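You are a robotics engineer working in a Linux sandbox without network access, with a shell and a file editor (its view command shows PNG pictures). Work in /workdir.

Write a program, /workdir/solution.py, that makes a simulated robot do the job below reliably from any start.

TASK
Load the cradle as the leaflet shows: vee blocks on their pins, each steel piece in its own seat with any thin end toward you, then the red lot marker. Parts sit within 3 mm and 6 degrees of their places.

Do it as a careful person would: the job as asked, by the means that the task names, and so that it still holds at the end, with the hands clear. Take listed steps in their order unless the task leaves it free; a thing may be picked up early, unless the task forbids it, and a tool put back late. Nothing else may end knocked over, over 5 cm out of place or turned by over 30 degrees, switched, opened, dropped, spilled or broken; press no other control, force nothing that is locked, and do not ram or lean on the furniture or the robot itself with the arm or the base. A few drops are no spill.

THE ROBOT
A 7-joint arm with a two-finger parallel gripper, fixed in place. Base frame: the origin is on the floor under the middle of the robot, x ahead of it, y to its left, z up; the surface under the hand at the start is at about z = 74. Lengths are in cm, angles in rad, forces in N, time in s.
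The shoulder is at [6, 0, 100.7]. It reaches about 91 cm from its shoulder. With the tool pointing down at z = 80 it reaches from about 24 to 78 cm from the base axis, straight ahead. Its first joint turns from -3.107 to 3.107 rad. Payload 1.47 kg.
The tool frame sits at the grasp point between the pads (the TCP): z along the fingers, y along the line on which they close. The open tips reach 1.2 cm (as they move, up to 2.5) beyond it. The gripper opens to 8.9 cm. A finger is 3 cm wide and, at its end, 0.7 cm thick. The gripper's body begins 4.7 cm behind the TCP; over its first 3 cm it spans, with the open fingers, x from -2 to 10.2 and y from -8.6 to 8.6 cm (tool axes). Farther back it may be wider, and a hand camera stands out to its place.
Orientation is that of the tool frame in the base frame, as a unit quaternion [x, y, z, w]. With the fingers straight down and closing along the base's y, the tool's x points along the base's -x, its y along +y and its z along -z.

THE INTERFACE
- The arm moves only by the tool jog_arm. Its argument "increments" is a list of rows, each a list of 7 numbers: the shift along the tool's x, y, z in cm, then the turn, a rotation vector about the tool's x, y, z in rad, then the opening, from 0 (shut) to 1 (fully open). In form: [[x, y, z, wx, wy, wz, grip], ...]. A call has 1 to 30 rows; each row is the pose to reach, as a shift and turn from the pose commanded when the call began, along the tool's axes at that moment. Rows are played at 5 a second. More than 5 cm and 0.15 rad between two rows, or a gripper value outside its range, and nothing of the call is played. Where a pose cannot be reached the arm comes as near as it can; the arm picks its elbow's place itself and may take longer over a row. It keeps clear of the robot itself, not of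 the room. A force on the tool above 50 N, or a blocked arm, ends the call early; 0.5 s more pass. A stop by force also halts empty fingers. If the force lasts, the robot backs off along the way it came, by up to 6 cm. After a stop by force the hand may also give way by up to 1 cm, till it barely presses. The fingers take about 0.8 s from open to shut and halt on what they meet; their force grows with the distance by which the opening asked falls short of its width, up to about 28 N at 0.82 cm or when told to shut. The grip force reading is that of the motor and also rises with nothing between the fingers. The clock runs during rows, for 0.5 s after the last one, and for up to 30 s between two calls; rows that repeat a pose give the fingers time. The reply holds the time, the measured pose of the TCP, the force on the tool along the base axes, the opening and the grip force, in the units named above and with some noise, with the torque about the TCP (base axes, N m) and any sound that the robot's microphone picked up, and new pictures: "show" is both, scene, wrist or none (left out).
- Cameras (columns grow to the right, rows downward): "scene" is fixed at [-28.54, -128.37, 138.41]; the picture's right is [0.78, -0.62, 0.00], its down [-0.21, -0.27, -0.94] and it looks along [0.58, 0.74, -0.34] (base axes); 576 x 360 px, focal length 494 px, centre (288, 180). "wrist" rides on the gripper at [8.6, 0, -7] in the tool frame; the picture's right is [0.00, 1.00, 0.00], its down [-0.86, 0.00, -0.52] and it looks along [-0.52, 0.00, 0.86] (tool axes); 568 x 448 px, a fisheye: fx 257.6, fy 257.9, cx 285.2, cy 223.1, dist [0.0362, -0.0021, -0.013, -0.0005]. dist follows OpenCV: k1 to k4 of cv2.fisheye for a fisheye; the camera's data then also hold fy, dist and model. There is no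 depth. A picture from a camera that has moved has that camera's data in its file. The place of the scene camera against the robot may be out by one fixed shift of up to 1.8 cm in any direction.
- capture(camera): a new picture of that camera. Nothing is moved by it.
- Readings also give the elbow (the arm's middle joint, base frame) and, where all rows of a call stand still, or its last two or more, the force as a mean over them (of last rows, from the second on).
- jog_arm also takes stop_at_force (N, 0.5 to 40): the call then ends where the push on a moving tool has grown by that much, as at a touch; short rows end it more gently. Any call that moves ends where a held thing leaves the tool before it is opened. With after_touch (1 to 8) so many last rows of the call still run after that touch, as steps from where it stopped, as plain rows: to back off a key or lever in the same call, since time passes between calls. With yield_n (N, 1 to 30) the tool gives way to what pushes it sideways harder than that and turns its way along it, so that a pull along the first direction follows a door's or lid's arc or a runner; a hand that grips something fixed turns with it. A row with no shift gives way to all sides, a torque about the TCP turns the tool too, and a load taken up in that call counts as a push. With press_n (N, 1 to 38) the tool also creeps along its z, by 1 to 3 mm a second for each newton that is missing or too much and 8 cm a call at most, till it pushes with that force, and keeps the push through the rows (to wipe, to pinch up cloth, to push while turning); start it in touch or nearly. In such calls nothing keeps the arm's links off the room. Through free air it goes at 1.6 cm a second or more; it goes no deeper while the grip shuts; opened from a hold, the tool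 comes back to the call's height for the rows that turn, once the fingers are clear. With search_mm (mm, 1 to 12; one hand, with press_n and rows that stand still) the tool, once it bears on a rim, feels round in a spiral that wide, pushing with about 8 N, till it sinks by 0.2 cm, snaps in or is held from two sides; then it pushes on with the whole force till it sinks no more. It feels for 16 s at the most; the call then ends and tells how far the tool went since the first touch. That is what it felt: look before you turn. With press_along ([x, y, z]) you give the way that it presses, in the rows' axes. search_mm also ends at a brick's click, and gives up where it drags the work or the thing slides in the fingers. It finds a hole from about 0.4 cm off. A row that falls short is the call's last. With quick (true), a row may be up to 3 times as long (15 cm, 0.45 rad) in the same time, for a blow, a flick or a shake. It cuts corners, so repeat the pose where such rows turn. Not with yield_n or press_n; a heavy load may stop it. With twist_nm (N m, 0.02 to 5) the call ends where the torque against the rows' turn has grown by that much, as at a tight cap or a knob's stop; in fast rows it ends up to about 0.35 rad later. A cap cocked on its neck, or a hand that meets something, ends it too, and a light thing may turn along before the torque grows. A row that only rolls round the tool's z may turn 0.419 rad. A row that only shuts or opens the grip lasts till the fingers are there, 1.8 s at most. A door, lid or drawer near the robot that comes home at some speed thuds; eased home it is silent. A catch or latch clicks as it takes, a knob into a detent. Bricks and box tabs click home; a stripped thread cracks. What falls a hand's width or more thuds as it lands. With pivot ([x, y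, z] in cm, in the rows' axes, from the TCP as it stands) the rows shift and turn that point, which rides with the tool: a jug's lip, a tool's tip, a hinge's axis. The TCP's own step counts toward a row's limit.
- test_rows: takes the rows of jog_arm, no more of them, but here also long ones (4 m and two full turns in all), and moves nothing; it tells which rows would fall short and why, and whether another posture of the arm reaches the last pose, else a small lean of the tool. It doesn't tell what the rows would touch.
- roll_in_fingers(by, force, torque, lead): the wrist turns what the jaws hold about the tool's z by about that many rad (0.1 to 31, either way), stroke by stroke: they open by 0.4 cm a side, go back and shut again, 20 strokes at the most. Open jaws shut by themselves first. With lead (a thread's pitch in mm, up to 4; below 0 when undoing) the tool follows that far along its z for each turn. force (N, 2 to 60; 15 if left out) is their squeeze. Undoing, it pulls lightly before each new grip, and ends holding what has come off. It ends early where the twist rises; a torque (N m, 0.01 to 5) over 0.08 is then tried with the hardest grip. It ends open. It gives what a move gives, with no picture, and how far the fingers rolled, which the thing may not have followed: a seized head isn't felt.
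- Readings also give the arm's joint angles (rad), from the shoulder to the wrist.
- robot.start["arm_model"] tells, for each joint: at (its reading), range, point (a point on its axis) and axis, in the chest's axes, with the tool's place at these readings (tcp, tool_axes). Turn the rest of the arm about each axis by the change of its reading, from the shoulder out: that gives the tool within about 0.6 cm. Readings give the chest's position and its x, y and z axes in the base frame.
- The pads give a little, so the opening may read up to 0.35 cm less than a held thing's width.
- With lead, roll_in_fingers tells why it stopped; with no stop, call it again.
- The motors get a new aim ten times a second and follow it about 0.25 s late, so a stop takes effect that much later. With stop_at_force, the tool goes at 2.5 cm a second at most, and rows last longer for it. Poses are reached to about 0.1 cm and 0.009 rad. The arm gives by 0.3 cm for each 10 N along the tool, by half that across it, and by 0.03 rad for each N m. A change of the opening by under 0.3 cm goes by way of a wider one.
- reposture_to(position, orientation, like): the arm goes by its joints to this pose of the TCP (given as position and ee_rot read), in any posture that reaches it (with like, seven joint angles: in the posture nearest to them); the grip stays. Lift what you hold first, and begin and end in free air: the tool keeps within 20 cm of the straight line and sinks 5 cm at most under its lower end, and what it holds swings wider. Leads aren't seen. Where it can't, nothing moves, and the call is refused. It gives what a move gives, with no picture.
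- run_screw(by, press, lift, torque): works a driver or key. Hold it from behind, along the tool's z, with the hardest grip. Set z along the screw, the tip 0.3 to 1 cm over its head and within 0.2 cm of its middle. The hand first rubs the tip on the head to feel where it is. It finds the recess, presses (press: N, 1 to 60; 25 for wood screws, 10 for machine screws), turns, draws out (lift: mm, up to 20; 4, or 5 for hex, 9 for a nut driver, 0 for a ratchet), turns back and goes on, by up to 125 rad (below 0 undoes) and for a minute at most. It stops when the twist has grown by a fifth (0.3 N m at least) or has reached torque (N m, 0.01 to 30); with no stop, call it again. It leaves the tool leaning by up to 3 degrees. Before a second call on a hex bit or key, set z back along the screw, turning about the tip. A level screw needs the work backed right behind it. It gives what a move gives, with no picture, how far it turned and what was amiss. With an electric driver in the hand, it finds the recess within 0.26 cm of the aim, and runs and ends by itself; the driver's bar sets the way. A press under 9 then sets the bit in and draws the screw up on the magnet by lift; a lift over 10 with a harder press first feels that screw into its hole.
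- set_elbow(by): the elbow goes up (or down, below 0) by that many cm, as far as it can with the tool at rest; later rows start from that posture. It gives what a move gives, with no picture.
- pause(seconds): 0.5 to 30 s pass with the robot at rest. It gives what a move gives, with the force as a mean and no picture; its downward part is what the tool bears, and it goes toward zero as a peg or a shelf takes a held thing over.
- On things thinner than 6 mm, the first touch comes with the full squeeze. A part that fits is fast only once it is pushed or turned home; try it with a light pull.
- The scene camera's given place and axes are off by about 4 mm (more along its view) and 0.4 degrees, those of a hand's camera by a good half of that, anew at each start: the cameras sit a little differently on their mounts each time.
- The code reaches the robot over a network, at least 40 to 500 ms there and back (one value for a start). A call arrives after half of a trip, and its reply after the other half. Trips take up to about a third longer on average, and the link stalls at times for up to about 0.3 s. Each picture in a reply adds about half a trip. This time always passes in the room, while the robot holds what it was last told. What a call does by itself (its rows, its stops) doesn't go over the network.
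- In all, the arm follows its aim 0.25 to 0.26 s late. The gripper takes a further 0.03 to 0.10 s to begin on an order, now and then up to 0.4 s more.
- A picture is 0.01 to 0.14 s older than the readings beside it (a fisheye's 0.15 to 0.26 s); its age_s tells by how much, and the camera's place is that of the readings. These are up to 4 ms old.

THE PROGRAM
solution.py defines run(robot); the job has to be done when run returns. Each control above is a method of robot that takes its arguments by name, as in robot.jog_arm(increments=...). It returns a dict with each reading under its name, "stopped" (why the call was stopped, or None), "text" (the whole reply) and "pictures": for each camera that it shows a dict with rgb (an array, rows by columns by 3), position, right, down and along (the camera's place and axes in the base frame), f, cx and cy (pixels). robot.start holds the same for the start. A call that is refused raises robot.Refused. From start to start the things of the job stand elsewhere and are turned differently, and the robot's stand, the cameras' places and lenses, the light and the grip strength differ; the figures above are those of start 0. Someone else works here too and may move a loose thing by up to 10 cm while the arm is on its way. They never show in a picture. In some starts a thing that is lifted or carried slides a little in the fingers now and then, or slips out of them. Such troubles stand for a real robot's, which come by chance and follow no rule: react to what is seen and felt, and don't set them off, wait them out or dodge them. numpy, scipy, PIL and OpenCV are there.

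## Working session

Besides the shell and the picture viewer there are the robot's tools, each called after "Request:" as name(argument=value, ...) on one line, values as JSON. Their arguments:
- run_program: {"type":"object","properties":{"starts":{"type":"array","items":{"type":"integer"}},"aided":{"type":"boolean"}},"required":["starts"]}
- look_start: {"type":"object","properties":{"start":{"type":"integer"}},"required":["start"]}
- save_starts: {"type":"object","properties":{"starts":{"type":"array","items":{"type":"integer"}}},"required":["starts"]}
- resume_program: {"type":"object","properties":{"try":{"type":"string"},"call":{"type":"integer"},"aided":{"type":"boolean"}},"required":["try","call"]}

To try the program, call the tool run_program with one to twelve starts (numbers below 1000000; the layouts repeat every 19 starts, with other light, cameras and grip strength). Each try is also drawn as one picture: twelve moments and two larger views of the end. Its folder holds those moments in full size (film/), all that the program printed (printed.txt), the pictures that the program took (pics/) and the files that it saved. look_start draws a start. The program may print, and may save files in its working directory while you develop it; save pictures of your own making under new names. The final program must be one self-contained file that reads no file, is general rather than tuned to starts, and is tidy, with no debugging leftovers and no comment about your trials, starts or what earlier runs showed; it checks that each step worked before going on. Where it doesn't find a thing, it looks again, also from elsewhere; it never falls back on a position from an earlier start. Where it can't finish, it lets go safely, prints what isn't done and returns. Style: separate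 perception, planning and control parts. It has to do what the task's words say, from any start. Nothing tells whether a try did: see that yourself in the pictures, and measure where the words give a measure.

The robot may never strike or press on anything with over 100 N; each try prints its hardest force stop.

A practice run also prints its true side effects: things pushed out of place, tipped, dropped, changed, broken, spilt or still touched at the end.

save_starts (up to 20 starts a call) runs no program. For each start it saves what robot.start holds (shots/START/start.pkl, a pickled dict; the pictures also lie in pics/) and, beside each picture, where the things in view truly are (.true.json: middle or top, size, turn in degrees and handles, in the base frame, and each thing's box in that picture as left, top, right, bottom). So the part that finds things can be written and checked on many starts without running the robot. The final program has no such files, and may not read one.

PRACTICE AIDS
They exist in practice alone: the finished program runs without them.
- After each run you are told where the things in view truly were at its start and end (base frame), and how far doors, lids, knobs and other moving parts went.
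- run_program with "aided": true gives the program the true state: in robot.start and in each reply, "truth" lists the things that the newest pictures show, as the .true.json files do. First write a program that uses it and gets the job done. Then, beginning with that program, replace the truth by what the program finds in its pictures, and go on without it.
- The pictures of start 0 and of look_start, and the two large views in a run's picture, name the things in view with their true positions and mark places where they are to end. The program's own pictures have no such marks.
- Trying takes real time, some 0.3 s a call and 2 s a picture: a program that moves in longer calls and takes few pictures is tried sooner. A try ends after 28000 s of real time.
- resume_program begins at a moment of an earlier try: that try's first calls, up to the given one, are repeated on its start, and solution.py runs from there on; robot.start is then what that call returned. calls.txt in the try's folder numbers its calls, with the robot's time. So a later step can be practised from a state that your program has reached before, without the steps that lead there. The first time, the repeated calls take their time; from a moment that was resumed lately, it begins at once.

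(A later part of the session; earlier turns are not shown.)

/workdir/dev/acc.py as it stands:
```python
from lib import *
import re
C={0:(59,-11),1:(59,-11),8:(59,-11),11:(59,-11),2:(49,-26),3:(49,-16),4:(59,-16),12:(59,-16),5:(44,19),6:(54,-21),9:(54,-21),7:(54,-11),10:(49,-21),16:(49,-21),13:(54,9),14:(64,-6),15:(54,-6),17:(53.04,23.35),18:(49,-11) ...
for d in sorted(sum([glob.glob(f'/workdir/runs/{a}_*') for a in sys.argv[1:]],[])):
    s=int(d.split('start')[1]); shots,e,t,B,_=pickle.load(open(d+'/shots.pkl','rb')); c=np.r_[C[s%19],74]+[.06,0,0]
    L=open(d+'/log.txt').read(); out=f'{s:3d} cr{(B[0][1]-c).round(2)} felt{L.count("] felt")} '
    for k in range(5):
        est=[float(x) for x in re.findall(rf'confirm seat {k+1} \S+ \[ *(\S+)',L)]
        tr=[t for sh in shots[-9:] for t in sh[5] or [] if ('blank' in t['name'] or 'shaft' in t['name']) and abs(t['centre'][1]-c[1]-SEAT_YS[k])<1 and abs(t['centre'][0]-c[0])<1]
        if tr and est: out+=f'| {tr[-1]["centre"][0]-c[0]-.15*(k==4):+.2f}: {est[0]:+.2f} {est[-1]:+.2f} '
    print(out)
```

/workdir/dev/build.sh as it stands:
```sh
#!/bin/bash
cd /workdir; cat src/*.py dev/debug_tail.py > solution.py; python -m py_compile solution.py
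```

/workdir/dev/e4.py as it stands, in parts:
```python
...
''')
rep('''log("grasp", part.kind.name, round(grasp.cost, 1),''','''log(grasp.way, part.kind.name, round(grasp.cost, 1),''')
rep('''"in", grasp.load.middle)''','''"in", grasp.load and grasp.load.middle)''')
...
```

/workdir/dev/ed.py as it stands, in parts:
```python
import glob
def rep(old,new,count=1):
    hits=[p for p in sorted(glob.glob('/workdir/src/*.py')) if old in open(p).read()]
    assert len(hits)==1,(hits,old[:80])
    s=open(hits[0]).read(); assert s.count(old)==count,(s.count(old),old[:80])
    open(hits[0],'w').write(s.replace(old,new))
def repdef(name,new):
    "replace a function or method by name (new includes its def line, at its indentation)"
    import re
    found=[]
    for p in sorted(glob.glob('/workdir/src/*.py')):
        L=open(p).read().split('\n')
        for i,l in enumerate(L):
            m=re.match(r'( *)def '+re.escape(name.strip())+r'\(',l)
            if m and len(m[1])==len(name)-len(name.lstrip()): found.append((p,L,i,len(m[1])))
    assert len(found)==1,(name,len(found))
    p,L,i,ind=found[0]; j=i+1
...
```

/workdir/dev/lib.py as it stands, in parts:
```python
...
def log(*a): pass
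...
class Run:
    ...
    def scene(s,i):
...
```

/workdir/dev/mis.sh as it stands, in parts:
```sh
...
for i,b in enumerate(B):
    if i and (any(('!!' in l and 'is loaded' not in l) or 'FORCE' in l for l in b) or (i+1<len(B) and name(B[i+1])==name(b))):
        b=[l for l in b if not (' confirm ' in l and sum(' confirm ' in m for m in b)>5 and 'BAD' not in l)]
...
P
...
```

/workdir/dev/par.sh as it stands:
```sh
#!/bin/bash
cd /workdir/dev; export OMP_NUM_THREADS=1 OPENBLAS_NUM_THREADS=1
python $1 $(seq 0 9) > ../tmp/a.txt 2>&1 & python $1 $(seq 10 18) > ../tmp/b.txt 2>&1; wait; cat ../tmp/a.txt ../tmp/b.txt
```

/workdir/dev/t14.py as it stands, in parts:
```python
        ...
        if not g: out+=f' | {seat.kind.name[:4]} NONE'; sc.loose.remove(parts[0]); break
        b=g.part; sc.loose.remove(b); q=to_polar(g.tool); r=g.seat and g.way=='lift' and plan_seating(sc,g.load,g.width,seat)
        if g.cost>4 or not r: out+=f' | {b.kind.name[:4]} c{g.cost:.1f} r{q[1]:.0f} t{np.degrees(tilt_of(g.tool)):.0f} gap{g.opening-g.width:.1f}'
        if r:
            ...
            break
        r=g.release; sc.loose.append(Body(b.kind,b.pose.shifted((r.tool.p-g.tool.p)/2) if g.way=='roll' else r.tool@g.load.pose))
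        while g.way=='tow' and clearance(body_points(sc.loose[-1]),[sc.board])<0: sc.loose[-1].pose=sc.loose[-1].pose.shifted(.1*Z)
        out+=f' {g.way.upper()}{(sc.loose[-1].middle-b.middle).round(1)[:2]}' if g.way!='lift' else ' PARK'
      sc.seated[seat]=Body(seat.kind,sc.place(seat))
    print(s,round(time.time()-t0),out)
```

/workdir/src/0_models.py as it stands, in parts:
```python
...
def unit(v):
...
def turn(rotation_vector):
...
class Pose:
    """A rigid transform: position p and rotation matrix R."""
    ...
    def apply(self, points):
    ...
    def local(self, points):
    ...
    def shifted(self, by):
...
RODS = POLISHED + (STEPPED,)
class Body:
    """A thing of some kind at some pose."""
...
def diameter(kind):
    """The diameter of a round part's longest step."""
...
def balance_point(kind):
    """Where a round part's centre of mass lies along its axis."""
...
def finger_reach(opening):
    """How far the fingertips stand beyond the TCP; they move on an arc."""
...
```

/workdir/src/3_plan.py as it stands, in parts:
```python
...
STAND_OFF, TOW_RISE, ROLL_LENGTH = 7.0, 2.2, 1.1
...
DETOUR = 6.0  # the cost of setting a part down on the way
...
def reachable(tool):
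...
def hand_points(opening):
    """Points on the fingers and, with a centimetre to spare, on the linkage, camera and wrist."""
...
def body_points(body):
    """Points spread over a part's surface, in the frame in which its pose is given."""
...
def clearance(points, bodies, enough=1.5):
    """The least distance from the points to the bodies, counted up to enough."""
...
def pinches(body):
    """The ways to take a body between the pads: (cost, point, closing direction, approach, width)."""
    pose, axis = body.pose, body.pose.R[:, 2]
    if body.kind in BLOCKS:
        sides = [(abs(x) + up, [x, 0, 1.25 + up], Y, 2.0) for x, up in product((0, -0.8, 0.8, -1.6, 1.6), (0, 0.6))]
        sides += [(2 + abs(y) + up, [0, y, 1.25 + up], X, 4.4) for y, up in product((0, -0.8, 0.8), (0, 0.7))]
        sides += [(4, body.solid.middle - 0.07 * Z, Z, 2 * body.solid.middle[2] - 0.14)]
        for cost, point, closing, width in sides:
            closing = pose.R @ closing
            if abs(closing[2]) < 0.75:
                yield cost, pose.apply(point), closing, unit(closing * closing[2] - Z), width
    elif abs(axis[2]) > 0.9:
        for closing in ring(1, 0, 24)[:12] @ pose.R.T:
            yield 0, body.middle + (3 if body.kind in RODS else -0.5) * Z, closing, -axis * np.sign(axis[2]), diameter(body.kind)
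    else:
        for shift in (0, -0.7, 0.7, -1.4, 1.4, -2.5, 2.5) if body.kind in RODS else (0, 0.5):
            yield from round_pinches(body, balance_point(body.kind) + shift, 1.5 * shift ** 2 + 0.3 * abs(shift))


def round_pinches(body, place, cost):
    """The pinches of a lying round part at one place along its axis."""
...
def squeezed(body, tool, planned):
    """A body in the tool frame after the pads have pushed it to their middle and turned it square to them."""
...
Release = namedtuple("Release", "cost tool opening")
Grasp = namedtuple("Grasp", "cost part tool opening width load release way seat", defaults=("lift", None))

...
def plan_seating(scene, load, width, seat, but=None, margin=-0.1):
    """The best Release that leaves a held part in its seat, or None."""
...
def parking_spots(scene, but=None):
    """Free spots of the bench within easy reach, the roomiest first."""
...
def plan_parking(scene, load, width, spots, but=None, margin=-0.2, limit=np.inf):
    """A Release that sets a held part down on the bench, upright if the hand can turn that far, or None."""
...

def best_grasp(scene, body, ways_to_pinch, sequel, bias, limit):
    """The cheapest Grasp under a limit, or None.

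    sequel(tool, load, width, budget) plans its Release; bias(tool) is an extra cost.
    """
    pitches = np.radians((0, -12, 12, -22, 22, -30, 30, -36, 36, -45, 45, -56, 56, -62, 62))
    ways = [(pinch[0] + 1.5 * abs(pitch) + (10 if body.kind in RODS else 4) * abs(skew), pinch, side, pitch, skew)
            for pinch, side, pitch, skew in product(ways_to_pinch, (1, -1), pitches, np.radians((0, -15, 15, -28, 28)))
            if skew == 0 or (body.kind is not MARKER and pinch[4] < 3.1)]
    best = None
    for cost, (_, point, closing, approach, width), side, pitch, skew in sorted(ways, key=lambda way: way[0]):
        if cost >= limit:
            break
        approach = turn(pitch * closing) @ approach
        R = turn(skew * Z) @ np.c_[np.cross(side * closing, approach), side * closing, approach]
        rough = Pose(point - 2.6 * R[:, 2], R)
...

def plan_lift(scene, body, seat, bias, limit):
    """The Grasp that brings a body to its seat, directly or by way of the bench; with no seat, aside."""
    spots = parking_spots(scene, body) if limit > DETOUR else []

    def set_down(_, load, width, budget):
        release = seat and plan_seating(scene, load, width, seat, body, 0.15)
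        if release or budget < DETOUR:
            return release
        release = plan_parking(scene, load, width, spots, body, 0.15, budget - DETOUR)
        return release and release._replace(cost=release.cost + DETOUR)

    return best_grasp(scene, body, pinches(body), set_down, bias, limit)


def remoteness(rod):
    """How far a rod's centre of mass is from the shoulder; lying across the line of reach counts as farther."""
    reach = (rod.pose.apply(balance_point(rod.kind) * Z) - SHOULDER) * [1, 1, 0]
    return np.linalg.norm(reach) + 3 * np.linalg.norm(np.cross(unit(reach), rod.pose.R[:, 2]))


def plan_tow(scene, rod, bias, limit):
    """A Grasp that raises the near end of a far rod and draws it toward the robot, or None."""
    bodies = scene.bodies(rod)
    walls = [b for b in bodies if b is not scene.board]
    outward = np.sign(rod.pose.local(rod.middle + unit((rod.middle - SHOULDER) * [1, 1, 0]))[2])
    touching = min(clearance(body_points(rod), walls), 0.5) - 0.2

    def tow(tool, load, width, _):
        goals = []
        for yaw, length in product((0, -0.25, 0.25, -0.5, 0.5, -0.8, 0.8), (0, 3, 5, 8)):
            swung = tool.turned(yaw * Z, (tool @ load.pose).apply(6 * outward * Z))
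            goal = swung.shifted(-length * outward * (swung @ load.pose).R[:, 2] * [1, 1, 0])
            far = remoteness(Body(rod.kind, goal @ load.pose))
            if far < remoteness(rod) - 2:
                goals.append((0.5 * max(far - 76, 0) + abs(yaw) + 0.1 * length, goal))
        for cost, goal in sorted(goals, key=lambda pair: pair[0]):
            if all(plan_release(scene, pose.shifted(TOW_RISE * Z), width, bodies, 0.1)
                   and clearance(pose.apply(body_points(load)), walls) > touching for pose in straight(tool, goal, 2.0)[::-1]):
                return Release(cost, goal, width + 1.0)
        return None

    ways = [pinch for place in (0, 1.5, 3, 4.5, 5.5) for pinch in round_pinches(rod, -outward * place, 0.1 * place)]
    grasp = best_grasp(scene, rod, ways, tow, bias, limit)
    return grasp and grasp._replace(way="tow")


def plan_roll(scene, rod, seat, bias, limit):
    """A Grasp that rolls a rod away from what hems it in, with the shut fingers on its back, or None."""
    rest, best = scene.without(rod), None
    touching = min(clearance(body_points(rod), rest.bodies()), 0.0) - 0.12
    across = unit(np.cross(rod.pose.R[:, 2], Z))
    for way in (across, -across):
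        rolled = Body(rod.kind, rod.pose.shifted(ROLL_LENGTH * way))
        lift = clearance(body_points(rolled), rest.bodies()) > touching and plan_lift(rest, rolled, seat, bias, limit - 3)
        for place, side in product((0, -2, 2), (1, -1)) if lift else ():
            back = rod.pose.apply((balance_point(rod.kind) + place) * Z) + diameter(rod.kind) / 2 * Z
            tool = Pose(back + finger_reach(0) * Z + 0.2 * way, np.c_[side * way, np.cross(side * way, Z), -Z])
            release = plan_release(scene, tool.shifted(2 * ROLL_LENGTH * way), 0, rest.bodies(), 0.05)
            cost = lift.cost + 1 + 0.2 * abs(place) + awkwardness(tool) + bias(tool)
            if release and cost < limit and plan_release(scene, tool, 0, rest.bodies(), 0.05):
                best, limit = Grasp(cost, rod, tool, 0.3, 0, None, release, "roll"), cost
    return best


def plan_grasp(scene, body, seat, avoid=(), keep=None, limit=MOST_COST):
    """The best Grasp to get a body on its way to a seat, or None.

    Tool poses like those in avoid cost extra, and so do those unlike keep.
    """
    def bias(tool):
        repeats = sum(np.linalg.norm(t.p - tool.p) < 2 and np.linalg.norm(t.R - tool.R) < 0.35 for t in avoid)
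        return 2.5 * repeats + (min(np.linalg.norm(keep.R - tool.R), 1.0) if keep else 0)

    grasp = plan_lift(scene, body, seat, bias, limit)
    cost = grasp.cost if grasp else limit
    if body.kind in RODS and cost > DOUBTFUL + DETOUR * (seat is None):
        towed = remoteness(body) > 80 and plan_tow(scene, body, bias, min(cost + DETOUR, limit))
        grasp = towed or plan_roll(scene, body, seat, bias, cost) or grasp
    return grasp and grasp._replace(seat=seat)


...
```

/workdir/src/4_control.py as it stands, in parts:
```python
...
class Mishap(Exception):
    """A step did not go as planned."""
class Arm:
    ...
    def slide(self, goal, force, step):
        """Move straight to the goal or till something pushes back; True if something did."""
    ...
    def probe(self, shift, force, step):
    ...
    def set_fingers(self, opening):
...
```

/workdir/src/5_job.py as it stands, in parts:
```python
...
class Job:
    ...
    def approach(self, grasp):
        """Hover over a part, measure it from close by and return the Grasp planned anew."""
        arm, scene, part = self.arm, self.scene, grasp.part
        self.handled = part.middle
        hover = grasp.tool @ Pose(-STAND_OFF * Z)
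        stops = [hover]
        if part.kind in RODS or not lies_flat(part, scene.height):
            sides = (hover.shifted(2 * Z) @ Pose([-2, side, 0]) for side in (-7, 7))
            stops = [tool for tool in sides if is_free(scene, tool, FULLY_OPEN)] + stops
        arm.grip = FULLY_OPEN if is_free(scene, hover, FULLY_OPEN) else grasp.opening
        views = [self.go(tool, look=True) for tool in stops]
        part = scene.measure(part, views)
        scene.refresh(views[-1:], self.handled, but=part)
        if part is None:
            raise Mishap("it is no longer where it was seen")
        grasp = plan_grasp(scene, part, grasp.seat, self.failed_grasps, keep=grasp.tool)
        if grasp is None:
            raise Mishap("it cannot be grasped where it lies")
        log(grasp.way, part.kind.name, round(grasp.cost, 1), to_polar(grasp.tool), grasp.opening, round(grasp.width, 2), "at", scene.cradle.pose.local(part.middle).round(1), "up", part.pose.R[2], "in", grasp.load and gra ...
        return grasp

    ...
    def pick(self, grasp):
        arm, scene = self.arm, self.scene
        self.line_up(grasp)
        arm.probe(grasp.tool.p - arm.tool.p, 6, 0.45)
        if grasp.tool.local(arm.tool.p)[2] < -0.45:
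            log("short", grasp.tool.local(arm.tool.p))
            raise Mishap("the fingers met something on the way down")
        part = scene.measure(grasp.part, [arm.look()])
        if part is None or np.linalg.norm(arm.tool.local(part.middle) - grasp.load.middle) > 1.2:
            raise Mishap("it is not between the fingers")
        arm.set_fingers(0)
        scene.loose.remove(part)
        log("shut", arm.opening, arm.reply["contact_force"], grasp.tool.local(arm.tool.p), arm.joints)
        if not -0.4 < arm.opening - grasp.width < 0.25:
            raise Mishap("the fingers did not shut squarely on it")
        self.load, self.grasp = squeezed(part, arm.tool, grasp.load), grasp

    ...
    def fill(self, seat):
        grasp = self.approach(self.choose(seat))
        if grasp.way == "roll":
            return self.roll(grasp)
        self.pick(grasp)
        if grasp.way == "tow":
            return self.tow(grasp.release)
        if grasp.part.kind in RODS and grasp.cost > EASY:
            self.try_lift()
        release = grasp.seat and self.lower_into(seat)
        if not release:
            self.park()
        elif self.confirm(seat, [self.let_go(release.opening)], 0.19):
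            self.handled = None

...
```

View /workdir/tmp/m1.png

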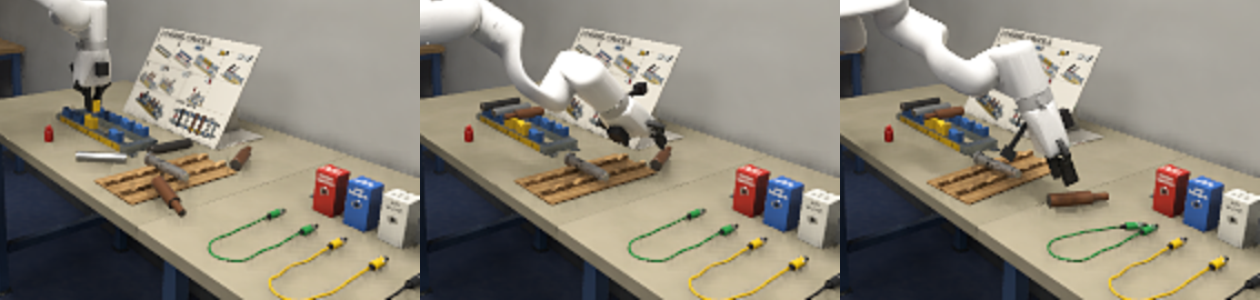

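```bash
cd /workdir/dev && cat > e6.py <<'E'
from ed import *
repdef('remoteness','')
repdef('plan_tow','')
rep('''Grasp = namedtuple("Grasp", "cost part tool opening width load release way seat", defaults=("lift", None))''',
'''Grasp = namedtuple("Grasp", "cost part tool opening width load release seat", defaults=[None])''')
rep('''        for shift in (0, -0.7, 0.7, -1.4, 1.4, -2.5, 2.5) if body.kind in RODS else (0, 0.5):
            yield from round_pinches(body, balance_point(body.kind) + shift, 1.5 * shift ** 2 + 0.3 * abs(shift))
''','''        shifts = (0, 0.7, 1.6, 2.5, 3.5, 4.5, 6.0) if body.kind in RODS else (0, 0.5)
        for shift, roll in product(np.unique(np.outer(shifts, (-1, 1))), np.radians((0, -10, 10, -20, 20, -32, 32))):
            place = balance_point(body.kind) + shift
            if abs(place) < 5.6:
                width = 2 * max(radius for z0, z1, radius in body.solid.steps if z0 - 1.7 < place < z1 + 1.7)
                closing = turn(roll * axis) @ unit(np.cross(axis, Z))
                cost = np.interp(abs(shift), (0, 0.7, 1.6, 6), (0, 1, 3.5, 5.5)) + 2.5 * abs(roll)
                yield cost, pose.apply(place * Z), closing, np.cross(axis, closing), width
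''')
repdef('round_pinches','''
def to_balance(load):
    """The shift in the tool frame that brings a rod's centre of mass between the pads; None if it is near enough."""
    if load.kind not in RODS or abs(load.pose.R[0, 2]) < 0.4:
        return None
    length = -load.pose.apply(balance_point(load.kind) * Z)[0] / load.pose.R[0, 2]
    return length * load.pose.R[:, 2] if abs(length) > 1.2 else None
''')
repdef('plan_lift','''
def can_tow(scene, rod, tool, load, shift):
    """Whether a held rod has room to be drawn along by that shift, and the fingers to take it again."""
    bodies = scene.bodies(rod)
    walls = [b for b in bodies if b is not scene.board]
    touching = min(clearance(body_points(rod), walls), 0.5) - 0.2
    return (clearance(tool.apply(body_points(load) + shift), walls) > touching
            and reachable((tool @ Pose(shift)).shifted(TOW_RISE * Z))
            and clearance(tool.apply(hand_points(diameter(rod.kind) + 0.6)), bodies) > 0)


def plan_lift(scene, body, seat, bias, limit):
    """The Grasp that brings a body to its seat, directly or by way of the bench; with no seat, aside.

    A rod that is pinched far from its centre of mass is first towed along its axis and pinched again.
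    """
    spots = parking_spots(scene, body) if limit > DETOUR else []

    def set_down(tool, load, width, budget):
        shift = to_balance(load)
        if shift is not None:
            if not can_tow(scene, body, tool, load, shift):
                return None
            load, width = Body(load.kind, load.pose.shifted(shift)), diameter(load.kind)
        release = seat and plan_seating(scene, load, width, seat, body, 0.15)
        if release or budget < DETOUR:
            return release
        release = plan_parking(scene, load, width, spots, body, 0.15, budget - DETOUR)
        return release and release._replace(cost=release.cost + DETOUR)

    return best_grasp(scene, body, set_down, bias, limit)
''')
rep("def best_grasp(scene, body, ways_to_pinch, sequel, bias, limit):","def best_grasp(scene, body, sequel, bias, limit):")
rep("product(ways_to_pinch, (1, -1)","product(pinches(body), (1, -1)")
rep('''Grasp(cost, rod, tool, 0.3, 0, None, release, "roll")''','''Grasp(cost, rod, tool, 0.3, 0, None, release)''')
rep('''"""A Grasp that rolls a rod away from what hems it in, with the shut fingers on its back, or None."""''','''"""A Grasp with no load that rolls a rod away from what hems it in, with the shut fingers on its back, or None."""''')
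rep('''        towed = remoteness(body) > 80 and plan_tow(scene, body, bias, min(cost + DETOUR, limit))
        grasp = towed or plan_roll(scene, body, seat, bias, cost) or grasp
''','''        grasp = plan_roll(scene, body, seat, bias, cost) or grasp
''')
repdef('    tow','''
    def tow(self, shift):
        """Draw a rod along by its raised end, slide the fingers back around it and pinch it at its centre of mass."""
        arm, start, kind = self.arm, self.arm.aim, self.load.kind
        arm.probe(TOW_RISE * Z, 15, 0.4)
        arm.probe(start.R @ shift, 10, 0.3)
        log("tow", arm.tool.p - start.p, arm.opening, arm.reply["stopped"])
        arm.probe((start.p[2] - arm.aim.p[2]) * Z, 6, 0.25)
        log("laid", arm.tool.p - start.p, arm.opening, arm.reply["contact_force"])
        self.load, load = None, Body(kind, self.load.pose.shifted(shift))
        arm.set_fingers(max(self.grasp.width, diameter(kind)) + 0.7)
        arm.slide(start.shifted((arm.aim.p[2] - start.p[2]) * Z), 8, 0.3)
        arm.probe(0.6 * (start.p[2] - arm.aim.p[2]) * Z, 6, 0.3)
        self.pinch(self.grasp._replace(width=diameter(kind), load=load), load)
''')
rep('''        if part is None or np.linalg.norm(arm.tool.local(part.middle) - grasp.load.middle) > 1.2:
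            raise Mishap("it is not between the fingers")
        arm.set_fingers(0)
        scene.loose.remove(part)
''','''        if part is None or np.linalg.norm(part.middle - grasp.part.middle) > 1.1:
            raise Mishap("it is not between the fingers")
        scene.loose.remove(part)
        self.pinch(grasp, squeezed(part, arm.tool, grasp.load))

    def pinch(self, grasp, load):
        arm = self.arm
        arm.set_fingers(0)
''')
rep("self.load, self.grasp = squeezed(part, arm.tool, grasp.load), grasp","self.load, self.grasp = load, grasp")
rep('''        if grasp.way == "roll":
            return self.roll(grasp)
        self.pick(grasp)
        if grasp.way == "tow":
            return self.tow(grasp.release)
''','''        if grasp.load is None:
            return self.roll(grasp)
        self.pick(grasp)
        if to_balance(grasp.load) is not None:
            self.tow(to_balance(grasp.load))
''')
rep("log(grasp.way, part.kind.name,",'log("grasp", part.kind.name,')
E
python e6.py; python - <<'E'
s=open('t14.py').read()
s=s.replace("r=g.seat and g.way=='lift' and plan_seating(sc,g.load,g.width,seat)","sh=g.load and to_balance(g.load)\n        if sh is not None: g=g._replace(load=Body(b.kind,g.load.pose.shifted(sh)),width=diameter(b.kind))\n        r=g.seat and g.load and plan_seating(sc,g.load,g.width,seat)")
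s=s.replace("gap{g.opening-g.width:.1f}'","gap{g.opening-g.width:.1f}'+(f' TOW{np.linalg.norm(sh):.1f}' if sh is not None else '')")
s=s.replace("if g.way=='roll'","if not g.load")
i=s.index("        while g.way"); j=s.index("      sc.seated")
s=s[:i]+"        out+=' PARK' if g.load else ' ROLL'\n"+s[j:]
open('t14.py','w').write(s)
E
./build.sh; sed -i 's/$(seq 0 9)/$(seq 0 2 18)/; s/$(seq 10 18)/$(seq 1 2 17)/' par.sh; time ./par.sh t14.py
```

```text
0 7 
2 4  | dark c5.9 r81 t23 gap1.2
4 37  | brig c6.4 r69 t25 gap2.2 | rust c4.3 r82 t26 gap2.2
6 16  | low  c5.1 r71 t22 gap2.2 | rust c6.2 r81 t26 gap2.2
8 101  | rust c15.6 r84 t40 gap1.2 PARK
10 7 
12 37  | rust c8.4 r75 t22 gap2.2 PARK | dark c8.9 r83 t31 gap3.1
14 22  | rust c18.1 r84 t45 gap4.2 PARK
16 28  | high c8.9 r65 t30 gap1.5 | rust c5.7 r80 t24 gap1.2 | rust c16.2 r82 t35 gap0.6 TOW4.5
18 6 
1 7  | dark c4.9 r77 t18 gap2.2
3 4 
5 23  | rust c4.8 r40 t10 gap0.6
7 17  | low  c5.5 r74 t22 gap2.2 | rust c7.6 r80 t23 gap0.6
9 173  | low  c9.3 r57 t0 gap2.2 | low  c5.2 r74 t30 gap2.2 | dark c4.7 r76 t19 gap2.2 | rust c9.8 r81 t32 gap2.2 TOW2.5
11 14  | low  c4.5 r82 t36 gap2.2 | brig c4.3 r56 t20 gap2.2
13 47  | high c4.6 r78 t30 gap4.1 | dark c6.1 r57 t24 gap0.6
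15 3 
17 6  | brig c6.8 r81 t28 gap3.1 | rust c4.0 r79 t24 gap1.2
real	4m56.714s
user	9m16.794s
sys	0m0.828s
```

```bash
cd /workdir/dev && cat > e7.py <<'E'
from ed import *
repdef('to_balance','''
def to_balance(load):
    """The shift in the tool frame that brings a rod's centre of mass to where the pads press; None if it is near."""
    if load.kind not in RODS or abs(load.pose.R[0, 2]) < 0.4:
        return None
    places = np.arange(-6.5, 6.5, 0.1)
    across, _, along = load.pose.apply(places[:, None] * Z).T
    outside = np.maximum(np.abs(across) - 1.5, along - finger_reach(diameter(load.kind)))
    length = places[outside < max(outside.min(), 0) + 0.03].mean() - balance_point(load.kind)
    return length * load.pose.R[:, 2] if abs(length) > 0.95 else None
''')
E
python e7.py; ./build.sh
```

```text
(no output)
```

Request:
run_program(starts=[8,14,16,2], aided=true)

```text
start 8: the program ran to its end; ended at 782 s after 295 calls; force stops 0; side effects: none; picture: runs/020_start8/film.png
truly, at the start (base frame, cm): low vee block middle [56.0, 16.4, 75.3], turned -21.0 degrees; low vee block middle [39.8, 6.1, 75.3], turned 175.0 degrees; low vee block middle [63.4, 28.7, 75.3], turned -113.0 degrees; low vee block middle [68.3, 18.1, 75.3], turned -177.0 degrees; low vee block middle [39.7, -11.0, 75.3], turned -33.0 degrees; low vee block middle [43.6, 29.1, 75.3], turned -15.0 degrees; low vee block middle [46.1, -17.3, 75.3], turned 154.0 degrees; high vee block middle [68.4, -7.9, 75.6], turned -84.0 degrees; high vee block middle [47.8, 18.7, 75.6], turned 3.0 degrees; low vee block middle [51.5, 28.3, 75.3], turned 102.0 degrees; lot marker middle [48.2, 0.3, 76.2], turned -115.0 degrees; dark round blank middle [58.9,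 -38.9, 75.4], turned -101.0 degrees; bright round blank middle [41.0, -23.5, 75.3], turned -101.0 degrees; rusty stepped blank middle [69.2, -57.1, 76.1], turned -170.0 degrees; rusty stepped blank middle [51.8, -47.1, 76.1], turned -94.0 degrees; flanged shaft middle [63.2, -49.0, 76.6], turned -10.0 degrees
truly, at the end (base frame, cm): low vee block middle [63.3, 1.4, 77.7], turned 90.0 degrees; low vee block middle [63.3, -17.2, 77.7], turned -90.0 degrees; low vee block middle [54.9, -4.8, 77.7], turned -90.0 degrees; low vee block middle [63.3, -23.4, 77.7], turned -90.0 degrees; low vee block middle [63.3, -11.0, 77.7], turned 90.0 degrees; low vee block middle [54.9, -23.4, 77.7], turned 90.0 degrees; low vee block middle [63.3, -4.8, 77.7], turned -90.0 degrees; high vee block middle [54.9, -11.0, 78.0], turned 90.0 degrees; high vee block middle [54.9, -17.2, 78.0], turned 90.0 degrees; low vee block middle [54.9, 1.4, 77.7], turned 90.0 degrees; dark round blank middle [59.2, 1.4, 79.6], turned 90.0 degrees; bright round blank middle [59.2, -4.8, 79.5], turned -90.0 degrees; rusty stepped blank middle [59.1, -17.2, 79.7], turned -90.0 degrees; rusty stepped blank middle [59.1, -11.0, 79.7], turned -90.0 degrees; flanged shaft middle [59.2, -23.4, 79.4], turned -90.0 degrees; leaflet middle [87.7, -6.3, 87.3], turned -78.0 degrees
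2 mishaps; [133] !! The cradle is loaded.

start 14: the program ran to its end; ended at 629 s after 265 calls; force stops 0; side effects: none; picture: runs/020_start14/film.png
truly, at the start (base frame, cm): low vee block middle [45.9, 15.8, 75.3], turned 5.0 degrees; low vee block middle [69.0, 21.3, 75.3], turned -29.0 degrees; low vee block middle [82.6, 17.3, 75.3], turned 53.0 degrees; low vee block middle [44.8, 37.1, 75.3], turned 116.0 degrees; low vee block middle [58.3, 39.3, 75.3], turned 117.0 degrees; low vee block middle [54.5, 6.7, 75.3], turned 117.0 degrees; low vee block middle [76.2, 29.7, 75.3], turned -166.0 degrees; high vee block middle [53.7, 25.7, 75.6], turned 16.0 degrees; high vee block middle [75.6, 14.4, 75.6], turned 164.0 degrees; low vee block middle [65.2, 29.2, 75.3], turned 89.0 degrees; lot marker middle [47.6, -3.5, 76.2], turned -71.0 degrees; dark round blank middle [70.4, -28.2, 75.4], turned -94.0 degrees; bright round blank middle [51.0, -24.6, 75.3], turned 49.0 degrees; rusty stepped blank middle [80.8, -43.7, 75.5], turned 118.0 degrees; rusty stepped blank middle [50.1, -51.7, 75.7], turned -17.0 degrees; flanged shaft middle [58.6, -40.8, 76.6], turned 0.0 degrees
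truly, at the end (base frame, cm): low vee block middle [68.3, -6.0, 77.7], turned 90.0 degrees; low vee block middle [68.3, 0.2, 77.7], turned 90.0 degrees; low vee block middle [59.9, -18.4, 77.7], turned 90.0 degrees; low vee block middle [59.9, 0.2, 77.7], turned 90.0 degrees; low vee block middle [59.9, 6.4, 77.7], turned 90.0 degrees; low vee block middle [68.3, 6.5, 77.7], turned -90.0 degrees; low vee block middle [68.3, -18.3, 77.7], turned -90.0 degrees; high vee block middle [59.9, -12.2, 78.0], turned 90.0 degrees; high vee block middle [59.9, -6.0, 78.0], turned -90.0 degrees; low vee block middle [68.3, -12.2, 77.7], turned 90.0 degrees; lot marker middle [64.1, 11.0, 78.6], turned 34.0 degrees; dark round blank middle [64.2, 6.4, 79.6], turned -90.0 degrees; bright round blank middle [64.1, 0.2, 79.5], turned 90.0 degrees; rusty stepped blank middle [64.2, -12.2, 79.7], turned -90.0 degrees; rusty stepped blank middle [64.2, -6.0, 79.7], turned -90.0 degrees; flanged shaft middle [64.4, -18.4, 79.4], turned -90.0 degrees
0 mishaps; [113] !! The cradle is loaded.

start 16: the program ran to its end; ended at 718 s after 269 calls; force stops 0; side effects: none; picture: runs/020_start16/film.png
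truly, at the start (base frame, cm): low vee block middle [39.1, 9.6, 75.3], turned 110.0 degrees; low vee block middle [42.6, 23.7, 75.3], turned -179.0 degrees; low vee block middle [31.9, 13.4, 75.3], turned 51.0 degrees; low vee block middle [50.8, 7.9, 75.3], turned 50.0 degrees; low vee block middle [28.3, -2.2, 75.3], turned -123.0 degrees; low vee block middle [49.0, 14.4, 75.3], turned 89.0 degrees; low vee block middle [35.2, -26.2, 75.3], turned 71.0 degrees; high vee block middle [73.3, 8.3, 75.6], turned -7.0 degrees; high vee block middle [68.2, 20.9, 75.6], turned -63.0 degrees; low vee block middle [57.8, -11.4, 75.3], turned 143.0 degrees; lot marker middle [43.8, 15.4, 76.2], turned -103.0 degrees; dark round blank middle [58.1, -35.8, 75.4], turned -10.0 degrees; bright round blank middle [28.8, -33.4, 75.3], turned -174.0 degrees; rusty stepped blank middle [61.6, -65.4, 75.5], turned 104.0 degrees; rusty stepped blank middle [71.4, -47.8, 75.5], turned -95.0 degrees; flanged shaft middle [36.8, -37.6, 75.4], turned 161.0 degrees
truly, at the end (base frame, cm): low vee block middle [53.3, -33.4, 77.7], turned -90.0 degrees; low vee block middle [44.9, -33.4, 77.7], turned -90.0 degrees; low vee block middle [44.9, -14.8, 77.7], turned 90.0 degrees; low vee block middle [53.3, -21.0, 77.7], turned 90.0 degrees; low vee block middle [53.3, -27.2, 77.7], turned -90.0 degrees; low vee block middle [44.9, -8.6, 77.7], turned 90.0 degrees; high vee block middle [44.9, -27.2, 78.0], turned -90.0 degrees; high vee block middle [44.9, -21.0, 78.0], turned 90.0 degrees; lot marker middle [49.1, -4.0, 78.6], turned -28.0 degrees; dark round blank middle [49.1, -8.6, 79.6], turned 90.0 degrees; bright round blank middle [49.1, -14.8, 79.5], turned -90.0 degrees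; rusty stepped blank middle [49.2, -27.2, 79.7], turned -90.0 degrees; rusty stepped blank middle [49.0, -21.0, 79.7], turned -90.0 degrees; flanged shaft middle [49.3, -33.4, 79.4], turned -90.0 degrees; leaflet middle [74.7, -16.1, 87.3], turned -92.0 degrees; notched board middle [51.3, -57.3, 74.9], turned 7.0 degrees
1 mishaps; [121] !! The cradle is loaded.

start 2: the program ran to its end; ended at 655 s after 264 calls; force stops 0; side effects: none; picture: runs/020_start2/film.png
truly, at the start (base frame, cm): low vee block middle [48.3, 2.5, 75.3], turned -36.0 degrees; low vee block middle [59.2, -17.0, 75.3], turned 8.0 degrees; low vee block middle [34.6, -12.4, 75.3], turned -50.0 degrees; low vee block middle [30.9, 14.0, 75.3], turned -105.0 degrees; low vee block middle [30.1, -22.4, 75.3], turned -88.0 degrees; low vee block middle [60.2, -7.0, 75.3], turned 0.0 degrees; low vee block middle [59.3, 1.9, 75.3], turned 101.0 degrees; high vee block middle [27.7, -7.0, 75.6], turned 69.0 degrees; high vee block middle [40.1, 5.0, 75.6], turned 75.0 degrees; low vee block middle [63.9, 15.0, 75.3], turned 169.0 degrees; lot marker middle [66.9, 2.6, 76.2], turned 96.0 degrees; dark round blank middle [63.3, -58.0, 75.4], turned 176.0 degrees; bright round blank middle [30.9, -61.7, 76.7], turned -1.0 degrees; rusty stepped blank middle [55.5, -54.4, 76.3], turned -17.0 degrees; rusty stepped blank middle [27.1, -41.9, 75.5], turned 12.0 degrees; flanged shaft middle [37.5, -38.3, 75.4], turned -139.0 degrees
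truly, at the end (base frame, cm): low vee block middle [44.9, -13.6, 77.7], turned 90.0 degrees; low vee block middle [53.3, -13.6, 77.7], turned -90.0 degrees; low vee block middle [53.3, -26.0, 77.7], turned 90.0 degrees; low vee block middle [44.9, -19.8, 77.7], turned -90.0 degrees; low vee block middle [53.3, -32.2, 77.7], turned 90.0 degrees; low vee block middle [53.3, -19.8, 77.7], turned 90.0 degrees; low vee block middle [53.3, -38.4, 77.7], turned -90.0 degrees; high vee block middle [44.9, -26.0, 78.0], turned 90.0 degrees; high vee block middle [44.9, -32.2, 78.0], turned 90.0 degrees; low vee block middle [44.9, -38.4, 77.7], turned -90.0 degrees; lot marker middle [49.1, -9.0, 78.6], turned -170.0 degrees; dark round blank middle [49.1, -13.6, 79.6], turned 90.0 degrees; bright round blank middle [49.1, -19.8, 79.5], turned 90.0 degrees; rusty stepped blank middle [49.0, -32.2, 79.7], turned -90.0 degrees; rusty stepped blank middle [49.1, -26.0, 79.7], turned -90.0 degrees; flanged shaft middle [49.3, -38.4, 79.4], turned -90.0 degrees
0 mishaps; [111] !! The cradle is loaded.
```

```bash
cd /workdir && sed -i "s/or 'FORCE' in l for l in b/or 'FORCE' in l or '] tow ' in l for l in b/" dev/mis.sh && dev/mis.sh 8 14 16 2 | cut -c1-140; cd dev; python acc.py 020
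```

```text
#### /workdir/runs/020_start8
[16] == low for far pins 2 90.0
[17] measure low 0.84 [ 0.06 0 0 ]
[17] grasp low 0.0 [-0.41 43.69 76.97 0 0 -0.04] 4.2 2.0 at [-13. -6.4 1.3] up [0 0 1.] in [0 0 1.7]
[18] measure low 0.0 [ 0.04 -0.02 0 ]
[18] !! it is not between the fingers
[56] == high for near pins 3 310.1
[57] measure high 0.95 [ 0 -0.01 0 ]
[57] grasp high 1.1 [-0.13 62.9 77.92 0 0 -1.34] 3.2 2.0 at [9.3 3.1 1.6] up [0 0 1.] in [ 0 0 2.3]
[58] measure high 0.91 [-0.01 -0.01 0 ]
[58] shut 2.0 [-0.4, -0.5, 0.6] [-0.04 -0.01 -0.04]
[58] !! 7: the held thing left the tool
[58] == high for near pins 3 332.8
[64] measure high 0.89 [0.04 0.01 0.01]
[64] grasp high 20.2 [-0.15 59.05 81.89 0.01 0 0.14] 6.6 4.4 at [4.9 2. 6. ] up [-0.01 1. -0.01] in [-0.39 0 1.91]
[65] measure high 0.95 [ 0.01 -0.02 0.01]
[65] shut 4.41 [-0.5, 0.0, 0.0] [ 0.07 -0.02 0.05]
[66] held [0.68 0.7 0.7 ] [-0.01 0 -0.04] -0.02
[66] park 12.0 [ 0.38 61.59 76.8 -0.02 0 -1.43] [ 0.18 -0.06 0.07]
[67] measure high 0.46 [-0.08 -0.04 0 ]
[100] == rusty for seat 4 542.5
[103] measure rusty 0.83 [ 0.05 -0.1 -0.16]
[103] grasp rusty 15.7 [-0.73 83.96 77.99 -0.32 -0.63 -0.74] 4.2 3.0 at [ 10.1 -46.1 2. ] up [ 1. 0 0.1] in [-0.25 0 2.39]
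[104] measure rusty 0.85 [-0.09 -0.03 0.01]
[104] shut 2.99 [0.0, 0.5, -0.6] [-0.03 0.08 0.08]
[104] tow [-0.44 1.94 2.33] 2.99 None
[104] laid [-0.32 1.84 0.56] 2.99 [0.5, -0.6, -3.0]
[104] shut 3.01 [0.7, 0.8, -0.3] [ 0.1 0 -0.13]
[105] held [0.7 0.9 0.9] [ 0.12 0.01 -0.1 ] -0.08
[106] held [0.9 0.91 0.91] [ 0.06 0 -0.04] -0.02
[106] park 2.3 [ 0.4 59.77 77.05 0.81 -0.34 1.17] [0 0.1 0 ]
[107] measure rusty 0.86 [-0.25 0.03 0 ]
#### /workdir/runs/020_start14
[82] == rusty for seat 4 455.5
[84] measure rusty 0.92 [-0.06 0.12 0.01]
[84] grasp rusty 18.1 [-0.56 84.29 77.14 0.41 -0.66 0.56] 7.2 3.0 at [ 16.7 -37.7 1.4] up [-1. -0.01 -0.01] in [1.24 0 3.69]
[85] measure rusty 0.89 [ 0.03 -0.01 0 ]
[85] shut 2.99 [2.1, -1.3, 3.7] [ 0.32 -0.01 -0.2 ]
[85] tow [-1.69 0.13 2.12] 2.99 None
[85] laid [-1.68 0.03 1.55] 2.99 [0.0, -0.3, -2.0]
[85] shut 2.98 [-0.9, 0.7, 0.6] [ 0.5 0.04 -0.61]
[86] held [0.39 0.97 0.97] [ 0.17 -0.03 0.19] -0.19
[87] held [0.96 0.96 0.96] [ 0.01 -0.01 0 ] 0.0
[87] park 2.9 [ 0.4 65.35 76.9 0.9 -0.39 1.16] [-0.06 0.03 -0.18]
[88] measure rusty 0.83 [-0.03 -0.1 -0.01]
#### /workdir/runs/020_start16
[16] == low for far pins 2 90.1
[17] measure low 0.89 [ 0.02 0.05 0 ]
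[17] grasp low 0.1 [-0.73 39.23 76.96 0 0 -1.17] 4.2 2.0 at [-13.8 -5.2 1.3] up [0 0 1.] in [0 0 1.7]
[18] measure low 0.0 [-0.01 0 0 ]
[18] !! it is not between the fingers
[87] == rusty for seat 4 502.5
[89] measure rusty 0.94 [ 0.08 -0.1 -0.2 ]
[89] grasp rusty 17.0 [-0.92 82.94 77.08 0.49 -0.62 0.67] 7.2 3.0 at [ 12.5 -44.4 1.4] up [-1. 0 0 ] in [ 2.52 0 4.96]
[90] measure rusty 0.97 [-0.03 0.03 0 ]
[90] shut 3.0 [0.4, 0.3, 3.7] [ 0.26 -0.08 -0.21]
[90] tow [-3.59 0.91 2.29] 3.0 None
[90] laid [-3.51 0.86 0.97] 3.0 [-1.0, -0.4, -1.5]
[90] shut 2.99 [-0.2, -0.9, 3.2] [ 0.23 -0.07 -0.29]
[91] held [0.59 0.82 0.83] [0.26 0 0.59] -0.05
[92] held [0.54 0.83 0.83] [-0.29 0 0.43] 0.02
[92] park 2.0 [ 0.31 50.16 77.8 -0.8 -0.17 -1.36] [-0.39 0 -0.43]
[93] measure rusty 0.89 [-0.03 0.13 -0.01]
#### /workdir/runs/020_start2
 14 cr[ 0.04  0.04 -0.02] felt4 | +0.14: +0.13 +0.12 | +0.04: -0.03 +0.03 | +0.14: +0.04 +0.12 | +0.14: +0.05 +0.12 | +0.19: +0.09 +0.14 
 16 cr[ 0.01  0.02 -0.04] felt1 | +0.04: +0.07 +0.05 | +0.04: -0.04 +0.00 | -0.06: -0.05 -0.04 | +0.14: +0.07 +0.14 | +0.09: +0.02 +0.05 
  2 cr[ 0.02  0.05 -0.03] felt0 | +0.04: -0.06 -0.00 | +0.04: +0.02 +0.03 | +0.04: +0.00 +0.06 | -0.06: -0.10 -0.06 | +0.09: +0.06 +0.07 
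  8 cr[ 0.01  0.03 -0.03] felt1 | +0.14: +0.13 +0.13 | +0.14: +0.10 +0.11 | +0.04: -0.03 -0.02 | +0.04: -0.07 -0.02 | -0.01: -0.03 -0.03 
```

```bash
cd /workdir && ls && ls dev src runs | head -120 && wc -l src/*.py && cat dev/build.sh
```

```text
__pycache__
data
dev
pics
runs
shots
solution.py
src
start0
tmp
dev:
acc.py
base.py
build.sh
cam.py
coarse.py
collect.py
debug_tail.py
e1.py
e2.py
e3.py
e4.py
e5.py
e6.py
e7.py
ed.py
exp1.py
exp2.py
exp3.py
geo0.py
held.sh
lib.py
mis.sh
mkheld.py
par.sh
recal.py
show.py
t1.py
t10.py
t11.py
t12.py
t13.py
t14.py
t15.py
t2.py
t20.py
t21.py
t22.py
t23.py
t24.py
t25.py
t26.py
t27.py
t28.py
t29.py
t3.py
t30.py
t31.py
t32.py
t33.py
t34.py
t35.py
t36.py
t37.py
t4.py
t5.py
t6.py
t7.py
t8.py
t9.py

runs:
002_start1
003_start0
005_start0
006_start0
006_start17
007_start1
007_start2
007_start3
007_start4
007_start5
007_start6
007_start7
007_start8
007_start9
008_start10
008_start11
008_start12
008_start13
008_start14
008_start15
008_start16
008_start18
009_start18
010_start18
011_start18
012_start18
013_start18
014_start12
014_start14
014_start16
014_start4
014_start8
014_start9
015_start12
015_start14
015_start16
015_start5
015_start7
015_start9
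016_start16
017_start7
018_start0
018_start1
018_start10
018_start11
018_start13
018_start14
018_start15
018_start2
018_start3
018_start5
018_start6
018_start9
019_start14
020_start14
020_start16
020_start2
020_start8
  317 src/0_models.py
  261 src/1_percept.py
  347 src/2_detect.py
  437 src/3_plan.py
   86 src/4_control.py
  373 src/5_job.py
 1821 total
#!/bin/bash
cd /workdir; cat src/*.py dev/debug_tail.py > solution.py; python -m py_compile solution.py
```

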